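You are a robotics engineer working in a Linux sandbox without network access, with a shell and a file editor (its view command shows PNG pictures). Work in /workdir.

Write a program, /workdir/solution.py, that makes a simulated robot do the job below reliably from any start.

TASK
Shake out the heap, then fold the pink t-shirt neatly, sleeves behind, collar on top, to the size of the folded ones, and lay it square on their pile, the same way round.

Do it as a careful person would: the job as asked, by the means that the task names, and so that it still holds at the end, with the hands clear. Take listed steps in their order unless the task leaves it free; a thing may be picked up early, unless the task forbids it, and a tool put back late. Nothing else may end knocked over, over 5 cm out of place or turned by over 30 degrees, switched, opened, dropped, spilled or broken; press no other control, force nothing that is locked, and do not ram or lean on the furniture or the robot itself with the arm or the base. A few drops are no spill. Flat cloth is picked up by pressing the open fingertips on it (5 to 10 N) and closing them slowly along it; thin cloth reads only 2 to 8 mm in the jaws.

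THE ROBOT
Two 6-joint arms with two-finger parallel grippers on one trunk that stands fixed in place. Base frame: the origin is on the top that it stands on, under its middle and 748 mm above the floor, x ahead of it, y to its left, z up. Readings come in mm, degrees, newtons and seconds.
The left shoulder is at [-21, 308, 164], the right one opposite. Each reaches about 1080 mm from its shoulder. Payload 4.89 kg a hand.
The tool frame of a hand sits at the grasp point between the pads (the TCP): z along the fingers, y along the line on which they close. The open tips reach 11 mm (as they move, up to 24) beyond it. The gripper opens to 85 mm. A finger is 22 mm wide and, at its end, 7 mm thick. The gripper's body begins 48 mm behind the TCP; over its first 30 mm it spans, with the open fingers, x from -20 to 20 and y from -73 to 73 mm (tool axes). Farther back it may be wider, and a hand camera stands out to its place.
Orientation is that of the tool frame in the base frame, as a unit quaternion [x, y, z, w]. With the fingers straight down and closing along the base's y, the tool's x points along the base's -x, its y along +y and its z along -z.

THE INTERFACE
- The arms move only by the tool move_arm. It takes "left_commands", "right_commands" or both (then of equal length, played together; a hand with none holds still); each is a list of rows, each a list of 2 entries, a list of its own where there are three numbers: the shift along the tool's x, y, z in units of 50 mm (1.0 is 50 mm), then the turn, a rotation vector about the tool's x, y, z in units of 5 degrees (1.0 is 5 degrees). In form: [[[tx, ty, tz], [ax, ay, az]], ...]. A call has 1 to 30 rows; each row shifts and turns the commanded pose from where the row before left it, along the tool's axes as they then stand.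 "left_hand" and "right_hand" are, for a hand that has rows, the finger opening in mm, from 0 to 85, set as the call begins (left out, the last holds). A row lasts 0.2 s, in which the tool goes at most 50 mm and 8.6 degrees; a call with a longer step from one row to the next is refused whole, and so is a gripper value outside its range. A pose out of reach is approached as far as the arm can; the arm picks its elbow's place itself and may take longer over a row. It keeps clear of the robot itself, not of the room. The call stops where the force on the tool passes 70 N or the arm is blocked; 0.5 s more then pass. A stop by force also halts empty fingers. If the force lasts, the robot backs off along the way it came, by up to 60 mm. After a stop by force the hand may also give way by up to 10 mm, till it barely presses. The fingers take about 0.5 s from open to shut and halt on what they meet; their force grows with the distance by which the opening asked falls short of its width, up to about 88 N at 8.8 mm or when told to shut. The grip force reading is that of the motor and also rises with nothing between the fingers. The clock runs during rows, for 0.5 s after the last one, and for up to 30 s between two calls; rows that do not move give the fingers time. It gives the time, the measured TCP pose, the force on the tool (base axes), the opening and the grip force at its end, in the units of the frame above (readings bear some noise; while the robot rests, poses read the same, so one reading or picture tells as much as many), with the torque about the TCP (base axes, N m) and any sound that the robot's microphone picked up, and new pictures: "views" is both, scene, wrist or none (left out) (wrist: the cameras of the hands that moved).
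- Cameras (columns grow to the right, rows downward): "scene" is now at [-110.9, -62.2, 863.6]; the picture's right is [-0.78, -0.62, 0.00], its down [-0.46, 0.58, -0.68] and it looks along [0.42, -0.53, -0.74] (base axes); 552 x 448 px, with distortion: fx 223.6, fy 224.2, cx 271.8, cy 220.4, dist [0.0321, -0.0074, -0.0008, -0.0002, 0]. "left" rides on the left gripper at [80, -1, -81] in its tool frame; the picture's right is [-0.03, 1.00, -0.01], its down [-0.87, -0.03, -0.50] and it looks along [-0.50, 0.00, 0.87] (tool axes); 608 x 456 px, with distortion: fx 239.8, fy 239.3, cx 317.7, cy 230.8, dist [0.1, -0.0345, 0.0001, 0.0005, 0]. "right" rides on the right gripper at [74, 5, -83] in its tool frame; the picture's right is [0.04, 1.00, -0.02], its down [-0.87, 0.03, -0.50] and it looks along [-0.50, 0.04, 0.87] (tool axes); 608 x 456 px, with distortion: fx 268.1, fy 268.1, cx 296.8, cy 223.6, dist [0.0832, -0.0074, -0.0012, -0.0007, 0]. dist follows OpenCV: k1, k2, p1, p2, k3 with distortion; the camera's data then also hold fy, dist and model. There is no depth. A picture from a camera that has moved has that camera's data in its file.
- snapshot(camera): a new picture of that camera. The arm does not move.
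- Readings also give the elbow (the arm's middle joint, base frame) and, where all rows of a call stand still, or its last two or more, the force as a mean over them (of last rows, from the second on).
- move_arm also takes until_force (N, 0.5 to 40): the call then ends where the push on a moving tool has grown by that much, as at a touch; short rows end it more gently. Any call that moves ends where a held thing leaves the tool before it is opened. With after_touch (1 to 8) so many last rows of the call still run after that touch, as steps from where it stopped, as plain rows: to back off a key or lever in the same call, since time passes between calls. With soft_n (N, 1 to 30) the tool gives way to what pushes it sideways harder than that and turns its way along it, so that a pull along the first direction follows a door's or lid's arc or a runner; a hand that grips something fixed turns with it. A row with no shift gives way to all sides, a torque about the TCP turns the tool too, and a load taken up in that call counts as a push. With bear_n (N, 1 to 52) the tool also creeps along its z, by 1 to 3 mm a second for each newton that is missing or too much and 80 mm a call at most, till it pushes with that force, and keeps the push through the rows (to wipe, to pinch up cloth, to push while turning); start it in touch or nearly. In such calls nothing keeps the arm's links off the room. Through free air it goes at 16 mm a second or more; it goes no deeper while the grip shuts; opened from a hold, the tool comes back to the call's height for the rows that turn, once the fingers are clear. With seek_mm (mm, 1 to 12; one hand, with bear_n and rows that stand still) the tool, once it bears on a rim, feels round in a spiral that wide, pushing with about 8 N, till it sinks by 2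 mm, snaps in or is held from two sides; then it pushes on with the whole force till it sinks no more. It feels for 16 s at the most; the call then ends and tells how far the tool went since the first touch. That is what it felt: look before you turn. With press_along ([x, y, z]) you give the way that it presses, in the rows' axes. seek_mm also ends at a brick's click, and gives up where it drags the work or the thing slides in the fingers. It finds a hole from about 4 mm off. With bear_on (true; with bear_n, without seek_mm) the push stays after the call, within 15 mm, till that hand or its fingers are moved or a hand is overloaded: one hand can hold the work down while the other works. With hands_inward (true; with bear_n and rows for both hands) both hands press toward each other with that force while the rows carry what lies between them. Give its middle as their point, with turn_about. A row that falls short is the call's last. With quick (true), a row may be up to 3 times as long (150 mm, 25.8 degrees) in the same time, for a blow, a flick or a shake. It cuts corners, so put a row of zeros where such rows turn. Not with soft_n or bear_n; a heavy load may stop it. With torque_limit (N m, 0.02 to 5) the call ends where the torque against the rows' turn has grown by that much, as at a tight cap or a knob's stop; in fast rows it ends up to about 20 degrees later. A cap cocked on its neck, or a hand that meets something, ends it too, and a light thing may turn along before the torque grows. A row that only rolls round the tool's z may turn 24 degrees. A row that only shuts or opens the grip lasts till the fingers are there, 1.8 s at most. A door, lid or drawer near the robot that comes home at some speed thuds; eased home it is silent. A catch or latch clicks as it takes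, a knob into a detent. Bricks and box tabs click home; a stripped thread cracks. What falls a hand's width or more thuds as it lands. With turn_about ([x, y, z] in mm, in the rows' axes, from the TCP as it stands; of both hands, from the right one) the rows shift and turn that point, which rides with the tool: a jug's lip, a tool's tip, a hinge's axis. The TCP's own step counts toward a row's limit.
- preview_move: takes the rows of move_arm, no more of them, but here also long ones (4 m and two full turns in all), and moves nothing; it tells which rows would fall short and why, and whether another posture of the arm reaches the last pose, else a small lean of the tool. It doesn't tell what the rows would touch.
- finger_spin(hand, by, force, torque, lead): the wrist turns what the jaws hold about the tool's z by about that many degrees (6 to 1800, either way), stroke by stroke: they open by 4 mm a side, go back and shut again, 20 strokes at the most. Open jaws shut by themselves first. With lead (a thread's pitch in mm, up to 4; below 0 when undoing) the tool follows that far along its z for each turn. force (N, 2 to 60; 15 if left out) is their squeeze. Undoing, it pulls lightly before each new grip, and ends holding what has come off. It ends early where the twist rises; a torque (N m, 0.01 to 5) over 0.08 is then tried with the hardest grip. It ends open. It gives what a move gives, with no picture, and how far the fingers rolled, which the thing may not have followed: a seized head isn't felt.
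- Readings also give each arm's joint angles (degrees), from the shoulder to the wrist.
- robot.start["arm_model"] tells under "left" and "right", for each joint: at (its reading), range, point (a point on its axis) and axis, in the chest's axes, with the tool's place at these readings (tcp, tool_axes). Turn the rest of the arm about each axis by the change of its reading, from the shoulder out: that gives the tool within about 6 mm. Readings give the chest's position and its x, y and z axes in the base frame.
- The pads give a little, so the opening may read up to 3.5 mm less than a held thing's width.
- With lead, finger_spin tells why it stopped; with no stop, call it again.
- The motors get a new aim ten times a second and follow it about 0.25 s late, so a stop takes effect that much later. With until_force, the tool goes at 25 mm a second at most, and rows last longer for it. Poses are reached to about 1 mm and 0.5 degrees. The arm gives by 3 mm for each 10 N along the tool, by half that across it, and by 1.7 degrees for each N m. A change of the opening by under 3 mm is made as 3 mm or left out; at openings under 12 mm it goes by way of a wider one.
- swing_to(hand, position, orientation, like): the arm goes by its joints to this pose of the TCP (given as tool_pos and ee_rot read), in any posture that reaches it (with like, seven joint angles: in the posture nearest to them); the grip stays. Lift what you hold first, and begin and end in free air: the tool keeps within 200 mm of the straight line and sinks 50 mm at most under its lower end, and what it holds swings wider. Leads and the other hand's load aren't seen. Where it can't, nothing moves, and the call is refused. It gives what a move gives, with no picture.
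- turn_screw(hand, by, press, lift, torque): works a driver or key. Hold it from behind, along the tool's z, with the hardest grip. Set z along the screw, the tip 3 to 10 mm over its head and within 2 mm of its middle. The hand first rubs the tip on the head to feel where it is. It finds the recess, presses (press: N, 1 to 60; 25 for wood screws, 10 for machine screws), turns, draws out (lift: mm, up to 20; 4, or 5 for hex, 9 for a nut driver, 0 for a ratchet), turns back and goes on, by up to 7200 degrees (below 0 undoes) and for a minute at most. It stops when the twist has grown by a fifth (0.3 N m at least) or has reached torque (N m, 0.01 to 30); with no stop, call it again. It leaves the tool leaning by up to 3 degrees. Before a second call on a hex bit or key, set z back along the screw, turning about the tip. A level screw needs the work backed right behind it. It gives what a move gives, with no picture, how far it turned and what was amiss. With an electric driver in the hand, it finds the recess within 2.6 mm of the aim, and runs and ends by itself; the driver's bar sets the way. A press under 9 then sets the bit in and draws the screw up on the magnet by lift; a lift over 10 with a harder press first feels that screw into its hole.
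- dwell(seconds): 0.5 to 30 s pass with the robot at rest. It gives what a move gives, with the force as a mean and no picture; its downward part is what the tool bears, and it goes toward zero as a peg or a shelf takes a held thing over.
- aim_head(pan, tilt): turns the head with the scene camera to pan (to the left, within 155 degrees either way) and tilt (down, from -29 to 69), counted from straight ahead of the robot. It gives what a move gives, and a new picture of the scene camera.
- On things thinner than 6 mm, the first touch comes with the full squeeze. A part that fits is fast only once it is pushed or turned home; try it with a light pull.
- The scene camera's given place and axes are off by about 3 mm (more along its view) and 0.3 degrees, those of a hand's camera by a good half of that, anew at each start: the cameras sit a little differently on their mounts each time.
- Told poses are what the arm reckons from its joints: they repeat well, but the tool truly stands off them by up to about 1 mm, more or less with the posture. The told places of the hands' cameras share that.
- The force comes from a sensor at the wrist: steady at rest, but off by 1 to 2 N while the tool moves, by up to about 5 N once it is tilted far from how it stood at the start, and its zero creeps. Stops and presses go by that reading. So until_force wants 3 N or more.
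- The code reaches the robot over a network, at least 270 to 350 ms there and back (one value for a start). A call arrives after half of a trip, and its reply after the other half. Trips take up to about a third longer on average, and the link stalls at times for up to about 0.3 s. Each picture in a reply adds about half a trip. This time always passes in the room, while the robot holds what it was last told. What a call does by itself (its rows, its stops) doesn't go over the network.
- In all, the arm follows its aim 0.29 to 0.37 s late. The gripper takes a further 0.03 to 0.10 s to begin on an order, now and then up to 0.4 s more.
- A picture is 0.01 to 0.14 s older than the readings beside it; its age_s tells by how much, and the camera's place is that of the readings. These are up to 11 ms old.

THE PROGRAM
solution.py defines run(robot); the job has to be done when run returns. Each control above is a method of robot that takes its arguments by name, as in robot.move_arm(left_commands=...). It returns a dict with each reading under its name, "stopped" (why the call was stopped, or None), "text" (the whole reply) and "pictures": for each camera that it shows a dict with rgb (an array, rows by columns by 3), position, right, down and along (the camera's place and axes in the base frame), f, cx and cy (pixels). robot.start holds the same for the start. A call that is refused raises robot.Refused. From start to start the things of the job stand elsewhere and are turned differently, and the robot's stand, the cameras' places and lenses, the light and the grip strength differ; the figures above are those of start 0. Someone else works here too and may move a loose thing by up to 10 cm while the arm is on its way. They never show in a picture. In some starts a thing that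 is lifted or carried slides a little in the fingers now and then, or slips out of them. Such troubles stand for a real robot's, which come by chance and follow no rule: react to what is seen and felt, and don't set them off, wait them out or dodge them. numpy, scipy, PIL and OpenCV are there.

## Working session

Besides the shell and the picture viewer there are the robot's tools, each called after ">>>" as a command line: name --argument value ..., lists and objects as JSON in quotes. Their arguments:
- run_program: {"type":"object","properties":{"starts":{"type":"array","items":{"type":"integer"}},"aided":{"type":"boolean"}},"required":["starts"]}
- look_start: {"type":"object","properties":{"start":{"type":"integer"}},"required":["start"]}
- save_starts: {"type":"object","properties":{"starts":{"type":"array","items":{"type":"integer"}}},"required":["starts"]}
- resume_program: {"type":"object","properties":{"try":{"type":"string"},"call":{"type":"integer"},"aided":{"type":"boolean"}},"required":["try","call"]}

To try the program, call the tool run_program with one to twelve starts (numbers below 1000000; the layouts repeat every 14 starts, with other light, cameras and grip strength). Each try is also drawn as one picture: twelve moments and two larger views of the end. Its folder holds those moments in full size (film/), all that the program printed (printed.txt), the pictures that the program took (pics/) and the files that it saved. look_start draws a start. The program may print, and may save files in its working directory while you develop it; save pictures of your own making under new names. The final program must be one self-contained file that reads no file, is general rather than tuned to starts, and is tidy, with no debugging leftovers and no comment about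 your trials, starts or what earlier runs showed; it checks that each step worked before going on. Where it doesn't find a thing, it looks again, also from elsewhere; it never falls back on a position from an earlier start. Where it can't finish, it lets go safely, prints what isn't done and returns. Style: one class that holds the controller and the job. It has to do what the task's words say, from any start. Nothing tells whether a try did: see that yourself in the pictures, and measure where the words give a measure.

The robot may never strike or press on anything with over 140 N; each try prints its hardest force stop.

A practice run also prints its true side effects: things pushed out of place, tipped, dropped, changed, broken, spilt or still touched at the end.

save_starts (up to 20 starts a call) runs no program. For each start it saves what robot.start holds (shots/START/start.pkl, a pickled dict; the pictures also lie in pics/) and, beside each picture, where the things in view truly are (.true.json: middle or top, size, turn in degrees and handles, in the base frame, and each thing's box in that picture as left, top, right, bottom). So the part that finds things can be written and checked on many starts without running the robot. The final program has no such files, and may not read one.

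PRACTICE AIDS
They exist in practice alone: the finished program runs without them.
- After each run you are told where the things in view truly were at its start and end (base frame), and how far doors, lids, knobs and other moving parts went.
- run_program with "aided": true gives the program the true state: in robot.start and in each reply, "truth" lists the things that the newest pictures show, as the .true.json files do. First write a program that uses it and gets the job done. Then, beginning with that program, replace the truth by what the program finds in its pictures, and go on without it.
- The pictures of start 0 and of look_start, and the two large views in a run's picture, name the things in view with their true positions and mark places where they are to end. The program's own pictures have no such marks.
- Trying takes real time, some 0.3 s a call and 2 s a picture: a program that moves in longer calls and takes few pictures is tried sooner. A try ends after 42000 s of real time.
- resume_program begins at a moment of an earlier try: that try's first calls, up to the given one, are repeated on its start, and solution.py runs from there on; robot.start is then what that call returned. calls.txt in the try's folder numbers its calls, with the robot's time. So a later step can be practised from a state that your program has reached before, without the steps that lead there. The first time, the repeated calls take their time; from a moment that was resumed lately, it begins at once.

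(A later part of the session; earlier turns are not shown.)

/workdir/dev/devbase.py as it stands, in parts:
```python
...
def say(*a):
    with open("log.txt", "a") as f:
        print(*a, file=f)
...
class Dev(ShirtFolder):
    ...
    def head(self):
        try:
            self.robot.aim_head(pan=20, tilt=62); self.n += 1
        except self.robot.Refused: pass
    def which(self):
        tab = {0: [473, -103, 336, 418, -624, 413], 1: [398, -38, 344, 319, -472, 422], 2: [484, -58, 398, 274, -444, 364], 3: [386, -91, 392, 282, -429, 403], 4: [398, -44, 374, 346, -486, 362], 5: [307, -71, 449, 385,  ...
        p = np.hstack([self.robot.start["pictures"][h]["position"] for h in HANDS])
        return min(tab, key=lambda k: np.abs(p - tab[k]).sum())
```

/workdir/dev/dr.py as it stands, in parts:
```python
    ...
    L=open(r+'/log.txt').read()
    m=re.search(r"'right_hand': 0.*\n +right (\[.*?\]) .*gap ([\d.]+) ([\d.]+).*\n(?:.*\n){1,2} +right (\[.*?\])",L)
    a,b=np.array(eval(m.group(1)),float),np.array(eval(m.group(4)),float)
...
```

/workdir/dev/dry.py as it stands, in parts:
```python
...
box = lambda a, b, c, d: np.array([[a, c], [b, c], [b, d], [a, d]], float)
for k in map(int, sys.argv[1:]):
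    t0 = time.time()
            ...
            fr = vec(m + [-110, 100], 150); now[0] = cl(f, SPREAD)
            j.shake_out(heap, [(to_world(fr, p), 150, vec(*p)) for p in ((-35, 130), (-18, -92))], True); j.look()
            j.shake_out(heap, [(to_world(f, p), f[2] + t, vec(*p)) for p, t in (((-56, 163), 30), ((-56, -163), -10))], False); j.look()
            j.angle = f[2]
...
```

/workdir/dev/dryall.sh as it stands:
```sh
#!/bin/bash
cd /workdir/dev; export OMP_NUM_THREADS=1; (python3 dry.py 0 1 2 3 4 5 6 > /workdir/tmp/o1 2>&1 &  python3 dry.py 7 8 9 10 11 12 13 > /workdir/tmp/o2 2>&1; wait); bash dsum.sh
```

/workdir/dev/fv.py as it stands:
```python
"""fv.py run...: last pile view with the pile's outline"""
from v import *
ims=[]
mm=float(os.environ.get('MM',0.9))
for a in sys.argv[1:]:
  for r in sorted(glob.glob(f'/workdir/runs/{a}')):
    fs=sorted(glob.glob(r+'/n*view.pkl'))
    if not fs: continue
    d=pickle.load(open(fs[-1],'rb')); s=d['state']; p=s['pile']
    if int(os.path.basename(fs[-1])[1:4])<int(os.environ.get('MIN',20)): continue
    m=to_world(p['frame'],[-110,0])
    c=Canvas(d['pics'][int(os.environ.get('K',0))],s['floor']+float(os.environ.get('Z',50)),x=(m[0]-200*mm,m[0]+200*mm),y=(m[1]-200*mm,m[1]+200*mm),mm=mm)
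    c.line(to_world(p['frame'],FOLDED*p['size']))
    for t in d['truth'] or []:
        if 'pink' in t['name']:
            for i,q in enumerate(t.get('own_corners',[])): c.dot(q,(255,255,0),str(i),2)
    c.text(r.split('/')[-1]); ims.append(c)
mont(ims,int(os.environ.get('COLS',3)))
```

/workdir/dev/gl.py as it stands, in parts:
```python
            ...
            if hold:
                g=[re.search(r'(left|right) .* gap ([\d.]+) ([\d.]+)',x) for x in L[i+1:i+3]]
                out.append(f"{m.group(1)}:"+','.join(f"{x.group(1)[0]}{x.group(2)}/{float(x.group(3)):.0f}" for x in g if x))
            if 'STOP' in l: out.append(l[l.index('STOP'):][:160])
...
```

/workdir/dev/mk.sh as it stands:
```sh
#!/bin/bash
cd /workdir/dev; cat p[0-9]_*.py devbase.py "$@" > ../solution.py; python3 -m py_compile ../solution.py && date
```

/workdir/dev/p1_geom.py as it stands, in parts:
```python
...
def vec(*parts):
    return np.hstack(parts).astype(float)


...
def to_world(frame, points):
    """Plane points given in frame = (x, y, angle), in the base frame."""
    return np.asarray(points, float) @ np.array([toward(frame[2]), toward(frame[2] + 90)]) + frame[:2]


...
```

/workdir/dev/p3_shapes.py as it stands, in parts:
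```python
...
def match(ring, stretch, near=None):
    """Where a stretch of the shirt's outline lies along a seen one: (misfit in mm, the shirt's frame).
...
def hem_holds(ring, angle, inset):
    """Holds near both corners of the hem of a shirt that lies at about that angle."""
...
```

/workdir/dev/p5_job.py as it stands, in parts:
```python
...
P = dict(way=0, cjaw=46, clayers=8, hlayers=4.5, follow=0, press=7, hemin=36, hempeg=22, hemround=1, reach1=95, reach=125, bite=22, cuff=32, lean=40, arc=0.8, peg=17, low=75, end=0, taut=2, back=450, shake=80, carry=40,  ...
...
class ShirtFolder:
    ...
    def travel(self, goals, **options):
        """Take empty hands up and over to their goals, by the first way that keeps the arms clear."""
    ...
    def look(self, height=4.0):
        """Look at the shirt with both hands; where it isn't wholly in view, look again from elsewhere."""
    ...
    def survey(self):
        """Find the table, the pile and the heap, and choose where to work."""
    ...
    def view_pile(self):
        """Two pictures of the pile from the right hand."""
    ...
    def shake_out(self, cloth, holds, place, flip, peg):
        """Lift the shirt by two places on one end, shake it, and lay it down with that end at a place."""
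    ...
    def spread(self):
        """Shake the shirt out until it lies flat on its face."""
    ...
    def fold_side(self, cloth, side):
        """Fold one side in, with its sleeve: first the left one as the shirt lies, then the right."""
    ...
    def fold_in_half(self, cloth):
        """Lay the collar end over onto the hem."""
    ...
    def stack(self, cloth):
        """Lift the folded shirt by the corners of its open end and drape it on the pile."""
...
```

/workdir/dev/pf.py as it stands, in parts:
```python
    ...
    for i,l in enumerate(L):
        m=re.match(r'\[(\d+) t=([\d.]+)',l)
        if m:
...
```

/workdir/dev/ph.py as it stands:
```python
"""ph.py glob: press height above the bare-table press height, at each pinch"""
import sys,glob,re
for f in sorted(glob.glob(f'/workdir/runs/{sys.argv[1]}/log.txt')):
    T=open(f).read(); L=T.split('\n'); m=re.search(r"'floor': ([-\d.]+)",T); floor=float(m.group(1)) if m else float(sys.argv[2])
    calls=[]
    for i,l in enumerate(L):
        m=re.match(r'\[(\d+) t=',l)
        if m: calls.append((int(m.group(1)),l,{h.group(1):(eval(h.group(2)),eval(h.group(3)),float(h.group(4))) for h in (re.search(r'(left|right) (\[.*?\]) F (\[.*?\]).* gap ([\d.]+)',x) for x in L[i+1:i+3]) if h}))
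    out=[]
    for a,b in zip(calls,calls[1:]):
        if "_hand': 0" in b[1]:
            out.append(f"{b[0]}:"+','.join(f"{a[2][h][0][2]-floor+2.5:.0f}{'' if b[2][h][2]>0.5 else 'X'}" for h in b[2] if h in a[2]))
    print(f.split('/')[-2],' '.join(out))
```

```bash
cd /workdir/dev; python3 - <<'E'
s=open('dry.py').read()
s=s.replace("(-18, -92))], True)","(-18, -92))], f, True, 17)").replace("-10))], False); j.look()","""-10))], f, bool(os.environ.get('FLIP')), 17); j.look()
            j.shake_out(heap, hem_holds(now[0]['outline'], f[2], 36), vec(to_world(f, [-430, 0]), f[2] + 180), False, 22); j.look()""")
s=s.replace("for k in map","P.update(eval(os.environ.get('PP', '{}')))\nfor k in map")
open('dry.py','w').write(s)
E
cat dsum.sh; FLIP=1 PP="dict(way=90,carry=32,cjaw=40)" ./dryall.sh
```

```text
cat /workdir/tmp/o1 /workdir/tmp/o2 | sed "s/('[a-z]*',.*//; s/ plan//; s/start \([0-9]*\) \[[^]]*\]/start \1/; s/shake_out/sh/; s/WARN/W/; s/time.*//" | tr -s ' ' | tr '\n' ';' | sed 's/start/\nstart/g' | cut -c1-220

start 0 [ 330. -210. -108.]; draw_out 0; sh 68; sh 73; W carry sh 1 114 ; sh 6; fold 11; fold 0; fold 92; stack 381; ;
start 1 [ 340. -210. -105.]; draw_out 0; sh 67; sh 68; sh 7; fold 11; fold 0; fold 93; stack 694; W carry stack 4 25 ; ;
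start 2 [ 320. -220. -111.]; draw_out 3; sh 72; sh 107; sh 6; fold 11; fold 0; fold 96; stack 589; ;
start 3 [ 350. -260. -114.]; draw_out 0; sh 74; sh 77; sh 8; fold 11; fold 0; fold 101; stack 314; ;
start 4 [ 330. -230. -105.]; draw_out 0; sh 59; sh 80; sh 9; fold 11; fold 0; fold 96; stack 635; W carry stack 7 26 ; ;
start 5 [ 340. -200. -108.]; draw_out 0; sh 71; sh 65; sh 5; fold 11; fold 0; fold 96; stack 553; ;
start 6 [ 380. -320. -108.]; draw_out 0; sh 83; sh 1307; W carry sh 0 -83 ; sh 20; fold 25; fold 8; fold 254; stack 290; ;
start 7 [ 340. -220. -105.]; draw_out 0; sh 63; sh 71; sh 8; fold 11; fold 0; fold 95; stack 498; ;
start 8 [ 390. -290. -105.]; draw_out 0; sh 62; sh 1332; W carry sh 0 -78 ; sh 18; fold 11; fold 0; fold 235; W pinch fold 6 33 ; W press pinch 6 33 ; W pinch fold 6 33 ; stack 365; ;
start 9 [ 330. -220. -108.]; draw_out 0; sh 70; sh 73; sh 7; fold 11; fold 0; fold 93; stack 463; W carry stack 2 33 ; ;
start 10 [ 340. -240. -105.]; draw_out 0; sh 57; sh 81; sh 10; fold 11; fold 0; fold 97; stack 347; ;
start 11 [ 310. -250. -96.]; draw_out 12; sh 46; sh 1242; W carry sh 0 -78 ; W carry sh 53 80 ; sh 14; fold 707; W travel pinch 14 208 ; W pinch fold 18 222 ; W press pinch 18 222 ; W pinch fold 18 222 ; W carry fold 2 1
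start 12 [ 330. -240. -102.]; draw_out 0; sh 52; sh 78; sh 10; fold 112; W pinch fold 4 225 ; W press pinch 4 225 ; W pinch fold 4 225 ; fold 9; fold 99; stack 483; ;
start 13 [ 310. -220. -120.]; draw_out 0; sh 82; sh 83; sh 3; fold 12; fold 0; fold 91; stack 372; ;
```

```bash
cd /workdir/dev; cat > x7.py <<'E'
def run(robot):
    j = Dev(robot)
    k = j.which()
    S = dict(way=90, cjaw=40, carry=32, clayers=9, follow=20)
    P.update({0: dict(), 1: dict(cjaw=56, carry=50, hemin=25), 2: dict(clayers=11, press=10, hemin=50), 3: dict(S, hempeg=28), 4: dict(hemin=25, hbite=20),
              5: dict(cjaw=56, carry=50, clayers=11, press=10), 6: dict(S, hemin=50, hlayers=6), 7: dict(follow=20, hlayers=6), 8: dict(S, carry=26, hemin=25),
              9: dict(cjaw=40, carry=32, clayers=9, hempeg=28), 10: dict(S, carry=35, hbite=28), 11: dict(hbite=28)}[k])
    say(k, P)
    j.head()
    try:
        j.survey()
        cloth = j.spread()
        cloth = j.fold_side(cloth, 1)
        cloth = j.fold_side(cloth, -1)
        cloth = j.fold_in_half(cloth)
        j.stack(cloth)
        j.travel({"left": vec(350, 250, 430, -90, 0, 0), "right": vec(350, -50, 430, 90, 0, 0)})
        j.view_pile()
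    except Exception:
        say(traceback.format_exc())
E
./mk.sh x7.py
```

```text
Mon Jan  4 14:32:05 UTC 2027
```

>>> run_program --starts '[0,1,2,3,4,5,6,7,8,9,10,11]' --aided true

```text
start 0: the program ran to its end; ended at 294 s after 86 calls; force stops 0; side effects: none; picture: runs/014_start0/film.png
truly, at the start (base frame, mm): pink t-shirt middle [313.0, -429.0, 23.0], its own corners (two of the hem, then the upper outer ends) [[319.0, -508.0, -7.0], [309.0, -435.0, -7.0], [410.0, -377.0, -7.0], [237.0, -485.0, -7.0]], the middle of its top edge [334.0, -344.0, -3.0], 20% lying open
truly, at the end (base frame, mm): pink t-shirt middle [111.0, 189.0, 43.0], its own corners (two of the hem, then the upper outer ends) [[213.0, 196.0, 47.0], [201.0, 130.0, 43.0], [126.0, 181.0, 40.0], [69.0, 223.0, 46.0]], the middle of its top edge [210.0, 181.0, 47.0], 25% lying open; folded yellow t-shirt middle [103.0, 186.0, 20.0]; folded purple t-shirt middle [108.0, 179.0, 1.0]

start 1: the program ran to its end; ended at 299 s after 92 calls; force stops 0; side effects: rainbow tee is still touched; picture: runs/014_start1/film.png
truly, at the start (base frame, mm): pink t-shirt middle [371.0, -324.0, 28.0], its own corners (two of the hem, then the upper outer ends) [[369.0, -403.0, -2.0], [366.0, -330.0, -2.0], [473.0, -282.0, -3.0], [289.0, -372.0, -3.0]], the middle of its top edge [400.0, -242.0, 1.0], 21% lying open
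truly, at the end (base frame, mm): pink t-shirt middle [96.0, 243.0, 51.0], its own corners (two of the hem, then the upper outer ends) [[186.0, 266.0, 35.0], [84.0, 309.0, 35.0], [113.0, 222.0, 41.0], [102.0, 268.0, 57.0]], the middle of its top edge [222.0, 227.0, 25.0], 27% lying open; folded yellow t-shirt middle [97.0, 221.0, 24.0]; folded purple t-shirt middle [102.0, 216.0, 5.0]

start 2: the program ran to its end; ended at 266 s after 79 calls; force stops 0; side effects: rainbow tee is still touched; picture: runs/014_start2/film.png
truly, at the start (base frame, mm): pink t-shirt middle [406.0, -269.0, 28.0], its own corners (two of the hem, then the upper outer ends) [[429.0, -345.0, -2.0], [404.0, -276.0, -2.0], [491.0, -198.0, -3.0], [344.0, -340.0, -3.0]], the middle of its top edge [409.0, -182.0, 1.0], 21% lying open
truly, at the end (base frame, mm): pink t-shirt middle [138.0, 206.0, 50.0], its own corners (two of the hem, then the upper outer ends) [[184.0, 285.0, 54.0], [248.0, 229.0, 57.0], [126.0, 226.0, 55.0], [57.0, 198.0, 45.0]], the middle of its top edge [206.0, 266.0, 52.0], 25% lying open; folded yellow t-shirt middle [135.0, 199.0, 24.0]; folded purple t-shirt middle [144.0, 198.0, 5.0]

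start 3: the program ran to its end; ended at 287 s after 85 calls; force stops 0; side effects: none; picture: runs/014_start3/film.png
truly, at the start (base frame, mm): pink t-shirt middle [396.0, -392.0, 25.0], its own corners (two of the hem, then the upper outer ends) [[393.0, -472.0, -5.0], [391.0, -399.0, -5.0], [498.0, -352.0, -6.0], [314.0, -440.0, -6.0]], the middle of its top edge [426.0, -311.0, -2.0], 20% lying open
truly, at the end (base frame, mm): pink t-shirt middle [188.0, 162.0, 48.0], its own corners (two of the hem, then the upper outer ends) [[278.0, 149.0, 37.0], [222.0, 95.0, 35.0], [151.0, 145.0, 50.0], [194.0, 214.0, 41.0]], the middle of its top edge [270.0, 123.0, 35.0], 24% lying open; folded yellow t-shirt middle [184.0, 161.0, 22.0]; folded purple t-shirt middle [186.0, 153.0, 3.0]

start 4: the program ran to its end; ended at 287 s after 90 calls; force stops 0; side effects: rainbow tee is still touched; picture: runs/014_start4/film.png
truly, at the start (base frame, mm): pink t-shirt middle [305.0, -340.0, 32.0], its own corners (two of the hem, then the upper outer ends) [[322.0, -417.0, 1.0], [302.0, -347.0, 1.0], [394.0, -274.0, 1.0], [238.0, -407.0, 1.0]], the middle of its top edge [313.0, -253.0, 5.0], 21% lying open
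truly, at the end (base frame, mm): pink t-shirt middle [116.0, 225.0, 51.0], its own corners (two of the hem, then the upper outer ends) [[216.0, 238.0, 51.0], [206.0, 166.0, 48.0], [114.0, 236.0, 54.0], [90.0, 230.0, 44.0]], the middle of its top edge [214.0, 205.0, 53.0], 26% lying open; folded yellow t-shirt middle [101.0, 213.0, 28.0]; folded purple t-shirt middle [107.0, 207.0, 9.0]

start 5: the program ran to its end; ended at 227 s after 66 calls; force stops 0; side effects: none; picture: runs/014_start5/film.png
truly, at the start (base frame, mm): pink t-shirt middle [375.0, -337.0, 30.0], its own corners (two of the hem, then the upper outer ends) [[378.0, -416.0, -1.0], [372.0, -344.0, -1.0], [475.0, -290.0, -1.0], [297.0, -390.0, -1.0]], the middle of its top edge [400.0, -254.0, 3.0], 21% lying open
truly, at the end (base frame, mm): pink t-shirt middle [412.0, 3.0, 3.0], its own corners (two of the hem, then the upper outer ends) [[350.0, 259.0, 3.0], [605.0, 151.0, 0.0], [552.0, -138.0, 8.0], [207.0, -22.0, -1.0]], the middle of its top edge [355.0, -182.0, 1.0], 94% lying open; folded yellow t-shirt middle [126.0, 185.0, 28.0]; folded purple t-shirt middle [135.0, 184.0, 8.0]

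start 6: the program ran to its end; ended at 271 s after 90 calls; force stops 0; side effects: none; picture: runs/014_start6/film.png
truly, at the start (base frame, mm): pink t-shirt middle [345.0, -441.0, 24.0], its own corners (two of the hem, then the upper outer ends) [[362.0, -518.0, -6.0], [343.0, -448.0, -6.0], [436.0, -377.0, -7.0], [278.0, -506.0, -7.0]], the middle of its top edge [355.0, -355.0, -3.0], 21% lying open; folded yellow t-shirt middle [197.0, 39.0, 22.0]; folded purple t-shirt middle [203.0, 33.0, 2.0]
truly, at the end (base frame, mm): pink t-shirt middle [172.0, 49.0, 48.0], its own corners (two of the hem, then the upper outer ends) [[264.0, 109.0, 26.0], [173.0, 127.0, 31.0], [161.0, -40.0, 32.0], [195.0, 76.0, 57.0]], the middle of its top edge [291.0, 36.0, 34.0], 33% lying open; folded yellow t-shirt middle [198.0, 39.0, 21.0]; folded purple t-shirt middle [203.0, 33.0, 2.0]

start 7: the program ran to its end; ended at 269 s after 85 calls; force stops 0; side effects: rainbow tee is still touched; picture: runs/014_start7/film.png
truly, at the start (base frame, mm): pink t-shirt middle [423.0, -299.0, 26.0], its own corners (two of the hem, then the upper outer ends) [[422.0, -379.0, -5.0], [419.0, -306.0, -5.0], [524.0, -256.0, -5.0], [343.0, -349.0, -5.0]], the middle of its top edge [450.0, -217.0, -1.0], 21% lying open
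truly, at the end (base frame, mm): pink t-shirt middle [94.0, 221.0, 67.0], its own corners (two of the hem, then the upper outer ends) [[143.0, 247.0, 118.0], [146.0, 176.0, 92.0], [125.0, 224.0, 48.0], [89.0, 275.0, 44.0]], the middle of its top edge [150.0, 225.0, 128.0], 20% lying open; folded yellow t-shirt middle [101.0, 212.0, 24.0]; folded purple t-shirt middle [107.0, 207.0, 4.0]

start 8: the program ran to its end; ended at 290 s after 93 calls; force stops 0; side effects: none; picture: runs/014_start8/film.png
truly, at the start (base frame, mm): pink t-shirt middle [303.0, -522.0, 27.0], its own corners (two of the hem, then the upper outer ends) [[319.0, -599.0, -4.0], [301.0, -529.0, -4.0], [394.0, -459.0, -4.0], [235.0, -587.0, -4.0]], the middle of its top edge [314.0, -435.0, 0.0], 20% lying open
truly, at the end (base frame, mm): pink t-shirt middle [169.0, 55.0, 56.0], its own corners (two of the hem, then the upper outer ends) [[92.0, 141.0, 34.0], [52.0, 75.0, 14.0], [233.0, 37.0, 42.0], [125.0, 59.0, 58.0]], the middle of its top edge [279.0, 102.0, 28.0], 22% lying open; folded yellow t-shirt middle [171.0, 92.0, 24.0]; folded purple t-shirt middle [177.0, 98.0, 4.0]

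start 9: the program ran to its end; ended at 230 s after 66 calls; force stops 0; side effects: none; picture: runs/014_start9/film.png
truly, at the start (base frame, mm): pink t-shirt middle [326.0, -348.0, 22.0], its own corners (two of the hem, then the upper outer ends) [[357.0, -421.0, -8.0], [325.0, -355.0, -8.0], [402.0, -268.0, -9.0], [272.0, -426.0, -9.0]], the middle of its top edge [318.0, -261.0, -5.0], 21% lying open
truly, at the end (base frame, mm): pink t-shirt middle [389.0, -16.0, -6.0], its own corners (two of the hem, then the upper outer ends) [[312.0, 239.0, -4.0], [599.0, 153.0, -8.0], [529.0, -152.0, -9.0], [139.0, -43.0, -2.0]], the middle of its top edge [333.0, -198.0, -8.0], 95% lying open; folded yellow t-shirt middle [113.0, 210.0, 20.0]; folded purple t-shirt middle [120.0, 205.0, 0.0]

start 10: the program ran to its end; ended at 131 s after 38 calls; force stops 0; side effects: none; picture: runs/014_start10/film.png
truly, at the start (base frame, mm): pink t-shirt middle [310.0, -321.0, 30.0], its own corners (two of the hem, then the upper outer ends) [[309.0, -400.0, 0.0], [306.0, -328.0, 0.0], [413.0, -279.0, 0.0], [230.0, -370.0, 0.0]], the middle of its top edge [339.0, -239.0, 4.0], 20% lying open
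truly, at the end (base frame, mm): pink t-shirt middle [439.0, -27.0, 8.0], its own corners (two of the hem, then the upper outer ends) [[488.0, 131.0, 1.0], [590.0, 103.0, 3.0], [544.0, -131.0, 8.0], [289.0, -66.0, 4.0]], the middle of its top edge [384.0, -173.0, 19.0], 61% lying open; folded yellow t-shirt middle [102.0, 169.0, 28.0]; folded purple t-shirt middle [109.0, 164.0, 8.0]
truly, parts that move: dressing up chest lid turns from 0 (shut) to 88 (open) degrees: 15.6 at the start, 15.6 to 15.6 on the way, 15.6 at the end

start 11: the program ran to its end; ended at 125 s after 36 calls; force stops 0; side effects: none; picture: runs/014_start11/film.png
truly, at the start (base frame, mm): pink t-shirt middle [305.0, -324.0, 28.0], its own corners (two of the hem, then the upper outer ends) [[330.0, -399.0, -2.0], [303.0, -331.0, -2.0], [387.0, -250.0, -2.0], [245.0, -397.0, -2.0]], the middle of its top edge [305.0, -237.0, 2.0], 21% lying open
truly, at the end (base frame, mm): pink t-shirt middle [374.0, -28.0, 7.0], its own corners (two of the hem, then the upper outer ends) [[427.0, 123.0, -2.0], [537.0, 101.0, -2.0], [462.0, -132.0, 1.0], [219.0, -67.0, -2.0]], the middle of its top edge [313.0, -185.0, -2.0], 59% lying open; folded yellow t-shirt middle [10.0, 183.0, 26.0]; folded purple t-shirt middle [17.0, 178.0, 6.0]
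```

```bash
cd /workdir/dev; cat > sm.py <<'E'
"""sm.py glob: short summary of notes, pinches and troubles"""
import sys,glob,re
for f in sorted(glob.glob(f'/workdir/runs/{sys.argv[1]}/log.txt'),key=lambda f:(f.split('_start')[0],int(re.search(r'start(\d+)',f).group(1)))):
    L=open(f).read().split('\n'); out=[]; inf=float('inf'); nan=float('nan')
    for i,l in enumerate(L):
        m=re.match(r'\[(\d+) t=([\d.]+)',l); n=re.match(r'NOTE (\d+) (\w+) (.*)',l)
        if m:
            if "_hand': 0" in l:
                g=[re.search(r'(left|right) .* gap ([\d.]+) ([\d.]+)',x) for x in L[i+1:i+3]]
                out.append(f"{m.group(1)}:"+','.join(x.group(2) for x in g if x))
            if 'STOP' in l: out.append(l[l.index('STOP'):][:100])
        elif n:
            d=eval(n.group(3)); t=n.group(2)
            if t=='flat': out.append(f"F{d['flaw']:.0f}")
            elif t=='sleeve': out.append(f"S{d['misfit']:.1f}")
            elif t in('strip','packet'): out.append(f"{t}{d['length']:.0f}")
            elif t=='plan' and d['cost']>400: out.append(f"plan{d['cost']:.0f}")
            elif t not in ('plan','look','hover','pile','side'): out.append(f"[{t} {n.group(3)[:110]}]")
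        elif 'TEXT' in l or re.match(r'\S*(Error|Mishap|GiveUp|Moved)',l): out.append('<'+l.strip().replace('out of reach, approached as far as the arm can','OOR').replace('<run_path>.','')[:90]+'>')
    print(f.split('/')[-2],' '.join(out))
E
python3 sm.py '014*'; COLS=4 python3 fv.py '014*'
```

```text
014_start0 S19.4 16:3.6 S3.0 24:2.0,1.5 F37 34:2.0,1.5 F32 43:2.0,1.5 F8 52:2.0,2.0 60:2.0,2.4 strip416 68:1.5,2.4 packet204 77:3.2,7.1
014_start1 S19.2 17:3.4 S2.9 25:2.3,1.9 F8 35:1.9,2.3 F16 44:1.9,1.9 F1 54:2.3,2.3 62:1.9,2.3 strip423 70:0.0,2.7 75:4.9 packet223 83:6.8,7.2
014_start2 S18.4 15:2.9 S2.8 23:2.9,2.1 F19 33:2.3,2.1 F15 43:2.1,2.1 F1 52:2.1,2.1 60:2.1,2.1 strip419 67:1.6,2.1 packet205 plan413 74:4.4,8.3 STOP stopped in row 7 (left hand): the arm was blocked (arm near the robot's body); the commanded po <TEXT stops so far: 1> <TEXT stopped in row 7 (left hand): the arm was blocked (arm near the robot's body); the co> <Mishap: stopped in row 7 (left hand): the arm was blocked (arm near the robot's body); the>
014_start3 S19.1 16:2.8 S2.7 24:1.5,2.0 F8 34:2.8,2.4 F37 44:2.0,2.0 F1 53:2.8,2.8 61:2.8,2.0 strip415 68:1.5,2.4 packet215 76:5.2,6.4
014_start4 S18.6 17:2.4 S3.0 26:2.4,1.9 F33 35:1.9,1.7 F17 46:1.7,1.9 F-1 56:1.9,2.4 64:1.9,2.9 strip422 72:1.9,1.7 packet211 81:7.2,4.8
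014_start5 S19.3 15:3.2 S2.7 23:2.4,1.5 F20 33:2.0,1.5 F37 42:1.5,1.5 F17 52:2.8,2.0 F18 62:1.3,1.5 <GiveUp: the shirt would not lie flat>
014_start6 S18.5 15:3.7 S2.8 24:2.4,0.0 30:2.7 F20 40:2.4,2.0 F2 50:2.7,2.7 59:2.0,2.0 strip422 66:0.0,1.7 71:2.4 packet215 80:5.1,3.1
014_start7 S19.0 16:3.6 S2.8 23:2.4,2.0 F16 33:2.4,2.4 F25 42:1.5,1.5 F7 51:2.4,2.7 59:2.4,2.4 strip414 66:0.0,0.0 71:2.7,3.6 packet213 79:4.4,6.8 <TEXT left hand OOR: row 13 (row 13: the arm would meet the robot's body; short by 9.0 mm a> <TEXT left hand OOR: row 1 (row 1: the arm would meet the robot's body; short by 19.0 mm an> <TEXT left hand OOR: row 1 (row 1: the arm would meet the robot's body; short by 18.0 mm an> <Mishap: an arm could not reach>
014_start8 S18.3 17:3.5 S3.1 25:2.7,1.9 F4 35:2.4,1.9 F34 45:1.9,1.9 F3 55:2.4,3.2 63:2.4,2.4 strip427 71:0.0,1.9 76:3.2 packet215 84:1.9,3.5
014_start9 S19.2 17:3.6 S3.0 25:1.5,2.1 F26 34:2.1,2.1 F36 43:2.1,2.1 F16 52:2.5,2.1 F18 62:2.1,2.1 <GiveUp: the shirt would not lie flat>
014_start10 S20.5 15:3.6 S3.1 23:1.5,2.0 F38 33:2.0,2.0 <Mishap: an arm could not reach>
014_start11 S18.8 15:2.5 S2.5 23:2.0,2.0 F43 32:2.0,1.5 <Mishap: an arm could not reach>
```

View /workdir/tmp/a.png

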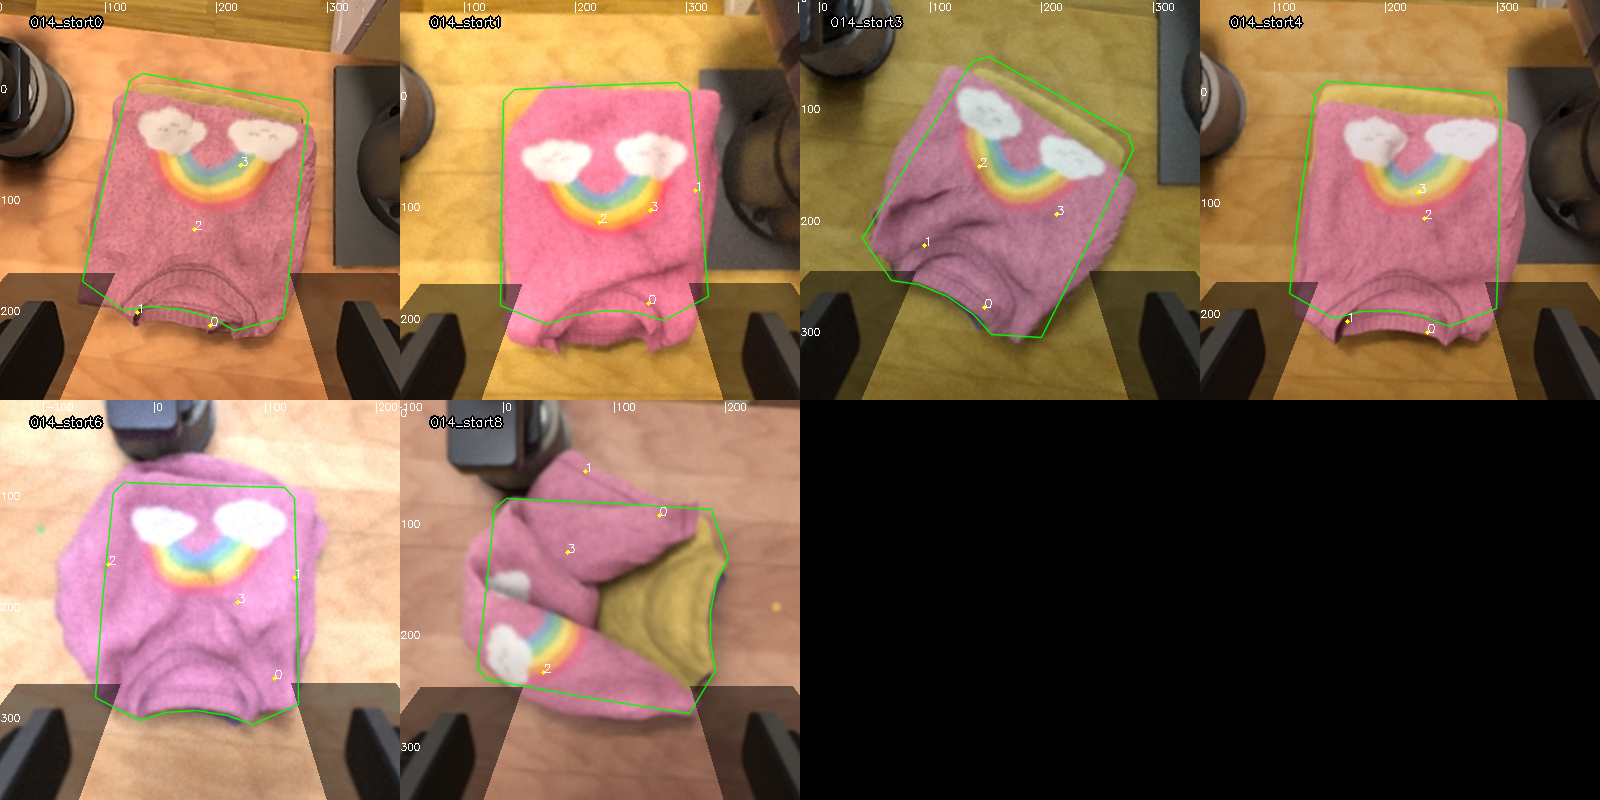

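```bash
cd /workdir/dev; NOLINE=1 MM=1.5 COLS=4 python3 pz.py 014_start0:34 014_start0:43 014_start3:34 014_start3:44 014_start5:33 014_start5:42 014_start5:52 014_start5:62 014_start9:34 014_start9:43 014_start9:52 014_start9:62; python3 -c "
from PIL import Image
i=Image.open('/workdir/tmp/a.png'); i.resize((i.width*5//6,i.height*5//6),Image.LANCZOS).save('/workdir/tmp/a.png')"; grep -A26 "^\[33 t" ../runs/014_start10/log.txt | grep -v " T c" | cut -c1-170
```

```text
[33 t=114.9 real=745] rows=1 {'left_hand': 0, 'right_hand': 0, 'bear_n': 7.0} 
     left [334, 195, 1, -15, 0, 3] F [-4.2, -1.1, 21.6] gap 2.0 66.1 j [15, 0, 0, 146, 146, 87, 0]
     right [501, 152, 4, -15, 10, 0] F [-2.7, -1.2, 9.5] gap 2.0 66.0 j [39, 44, 0, 74, 111, 83, 54]
[34 t=118.5 real=806] rows=13 {'views': 'wrist'} 
     left [279, -12, 489, -12, -1, 0] F [22.8, -5.3, -0.5] gap 2.0 65.8 j [47, 1, 0, 64, 66, 90, 35]
     right [508, -62, 488, -12, 1, -1] F [-23.5, 5.3, -0.3] gap 2.0 65.8 j [25, 15, 0, 48, 62, 89, 36]
[35 t=121.5 real=846] rows=8 {'quick': True} 
     left [273, -10, 491, -12, 0, 0] F [29.7, -6.5, -0.9] gap 2.0 65.5 j [48, 1, 0, 64, 65, 90, 36]
     right [513, -61, 491, -12, 1, 0] F [-30.1, 6.3, -0.6] gap 2.0 65.6 j [25, 16, 0, 46, 61, 90, 37]
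[36 t=127.7 real=922] rows=26 {'views': 'wrist'} 
     left [311, 197, 20, -12, -2, 0] F [46.7, -10.1, -1.6] gap 2.0 65.6 j [18, -6, 0, 147, 143, 90, 6]
     right [566, 144, 13, -12, 1, 0] F [-47.2, 9.6, 2.1] gap 2.0 64.8 j [38, 46, 0, 72, 117, 89, 49]
[37 t=130.9 real=946] rows=8 {'left_hand': 30.0, 'right_hand': 30.0} 
     left [314, 243, 124, -12, 3, -1] F [-0.4, -0.3, -0.3] gap 30.0 0.1 j [10, -22, 0, 137, 111, 90, -2]
     right [581, 184, 130, -12, -3, 0] F [-0.2, -0.4, -0.4] gap 30.0 0.0 j [40, 44, 0, 58, 104, 92, 52]
Traceback (most recent call last):
  File "solution.py", line 1061, in run
    cloth = j.spread()
  File "solution.py", line 907, in spread
    self.shake_out(cloth, hem_holds(ring, self.place[2], P["hemin"]),
    ~~~~~~~~~~~~~~^^^^^^^^^^^^^^^^^^^^^^^^^^^^^^^^^^^^^^^^^^^^^^^^^^^
```

View /workdir/tmp/a.png

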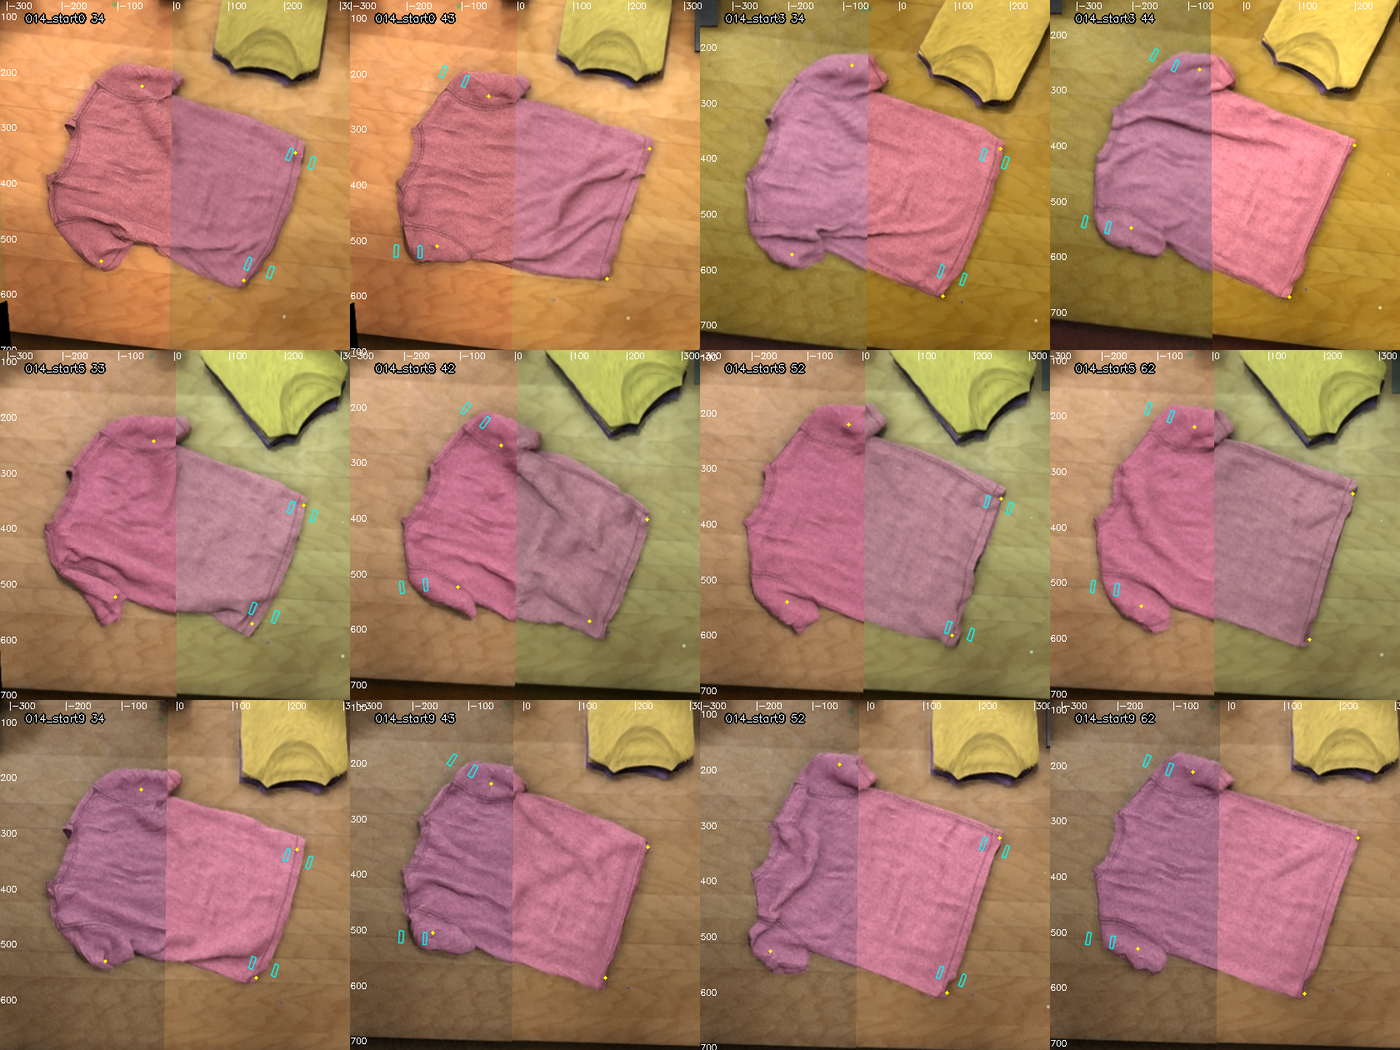

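```bash
cd /workdir/dev; cat > rs.py <<'E'
import sys
from PIL import Image
s=float(sys.argv[1]); i=Image.open('/workdir/tmp/a.png'); i.resize((int(i.width*s),int(i.height*s)),Image.LANCZOS).save('/workdir/tmp/'+(sys.argv[2] if len(sys.argv)>2 else 'a')+'.png')
E
NOLINE=1 MM=1.45 COLS=4 python3 pz.py 014_start0:52 014_start1:54 014_start2:52 014_start3:53 014_start4:56 014_start6:50 014_start7:51 014_start8:55; python3 rs.py 0.85 b;  COLS=4 R=170 python3 pc.py 014_start0:68 014_start1:70 014_start2:67 014_start3:68 014_start4:72 014_start6:66 014_start7:66 014_start8:71; python3 ph.py '014*'; grep -A11 "^\[68 t" ../runs/014_start1/log.txt | cut -c1-150
```

```text
014_start0 16:3 24:1,1 34:1,3 43:1,2 52:2,2 60:1,2 68:4,4 77:5,3
014_start1 17:3 25:2,2 35:2,2 44:2,2 54:2,4 62:2,3 70:5X,5 75:5 83:4,2
014_start10 15:3 23:1,1 33:1,4
014_start11 15:3 23:3,1 32:4,3
014_start2 15:2 23:1,1 33:1,0 43:0,0 52:2,2 60:2,1 67:3,3 74:6,4
014_start3 16:2 24:6,1 34:1,1 44:1,1 53:1,2 61:1,1 68:3,4 76:4,5
014_start4 17:2 26:2,1 35:3,1 46:2,1 56:2,3 64:1,1 72:4,4 81:5,3
014_start5 15:3 23:2,1 33:1,3 42:2,2 52:2,2 62:1,1
014_start6 15:4 24:0,1X 30:1 40:0,1 50:4,4 59:0,1 66:6X,5 71:6 80:4,5
014_start7 16:3 23:2,1 33:1,1 42:1,1 51:2,2 59:1,3 66:5X,4X 71:5,5 79:5,4
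014_start8 17:2 25:2,2 35:0,2 45:0,2 55:0,4 63:0,2 71:6X,2 76:4 84:4,4
014_start9 17:4 25:2,2 34:2,2 43:2,2 52:2,2 62:2,2
[68 t=225.4 real=1755] rows=3 {'bear_n': 7.0} 
     left [284, -162, -1, -13, -11, -3] F [-3.1, -0.6, 8.5] gap 40.7 0.8 j [61, 32, 0, 102, 137, 101, 48]
     right [414, -195, 0, 167, 9, -7] F [0.2, 0.3, 1.5] gap 39.9 0.0 j [8, 10, 0, 132, 134, 82, -159]
      T c [392, 10, 4] own [[409, 239, 11], [461, 217, 13], [380, -78, 14], [380, -66, 31]] neck [345, -179, -1] open 0.52 top 37.0
[69 t=227.0 real=1786] rows=3 {'bear_n': 7.0} 
     left [284, -162, 0, -13, -11, -3] F [-0.8, -0.1, 6.8] gap 40.7 1.1 j [61, 32, 0, 102, 137, 101, 48]
     right [415, -195, 0, 167, 9, -7] F [-0.7, 1.1, 5.6] gap 39.9 0.2 j [8, 10, 0, 132, 134, 82, -159]
      T c [393, 10, 4] own [[409, 239, 11], [461, 217, 13], [380, -78, 14], [380, -66, 31]] neck [345, -179, -1] open 0.52 top 37.0
[70 t=228.6 real=1815] rows=1 {'left_hand': 0, 'right_hand': 0, 'bear_n': 7.0} 
     left [285, -161, 1, -13, -11, -3] F [0.8, -1.2, 6.8] gap 0.0 31.0 j [61, 31, 0, 102, 136, 101, 48]
     right [415, -194, 2, 167, 9, -8] F [1.8, 1.5, 8.3] gap 2.7 49.3 j [8, 10, 0, 132, 134, 81, -160]
      T c [389, -9, 4] own [[409, 220, 11], [460, 197, 13], [375, -97, 14], [376, -85, 30]] neck [347, -192, 2] open 0.5 top 38.0
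```

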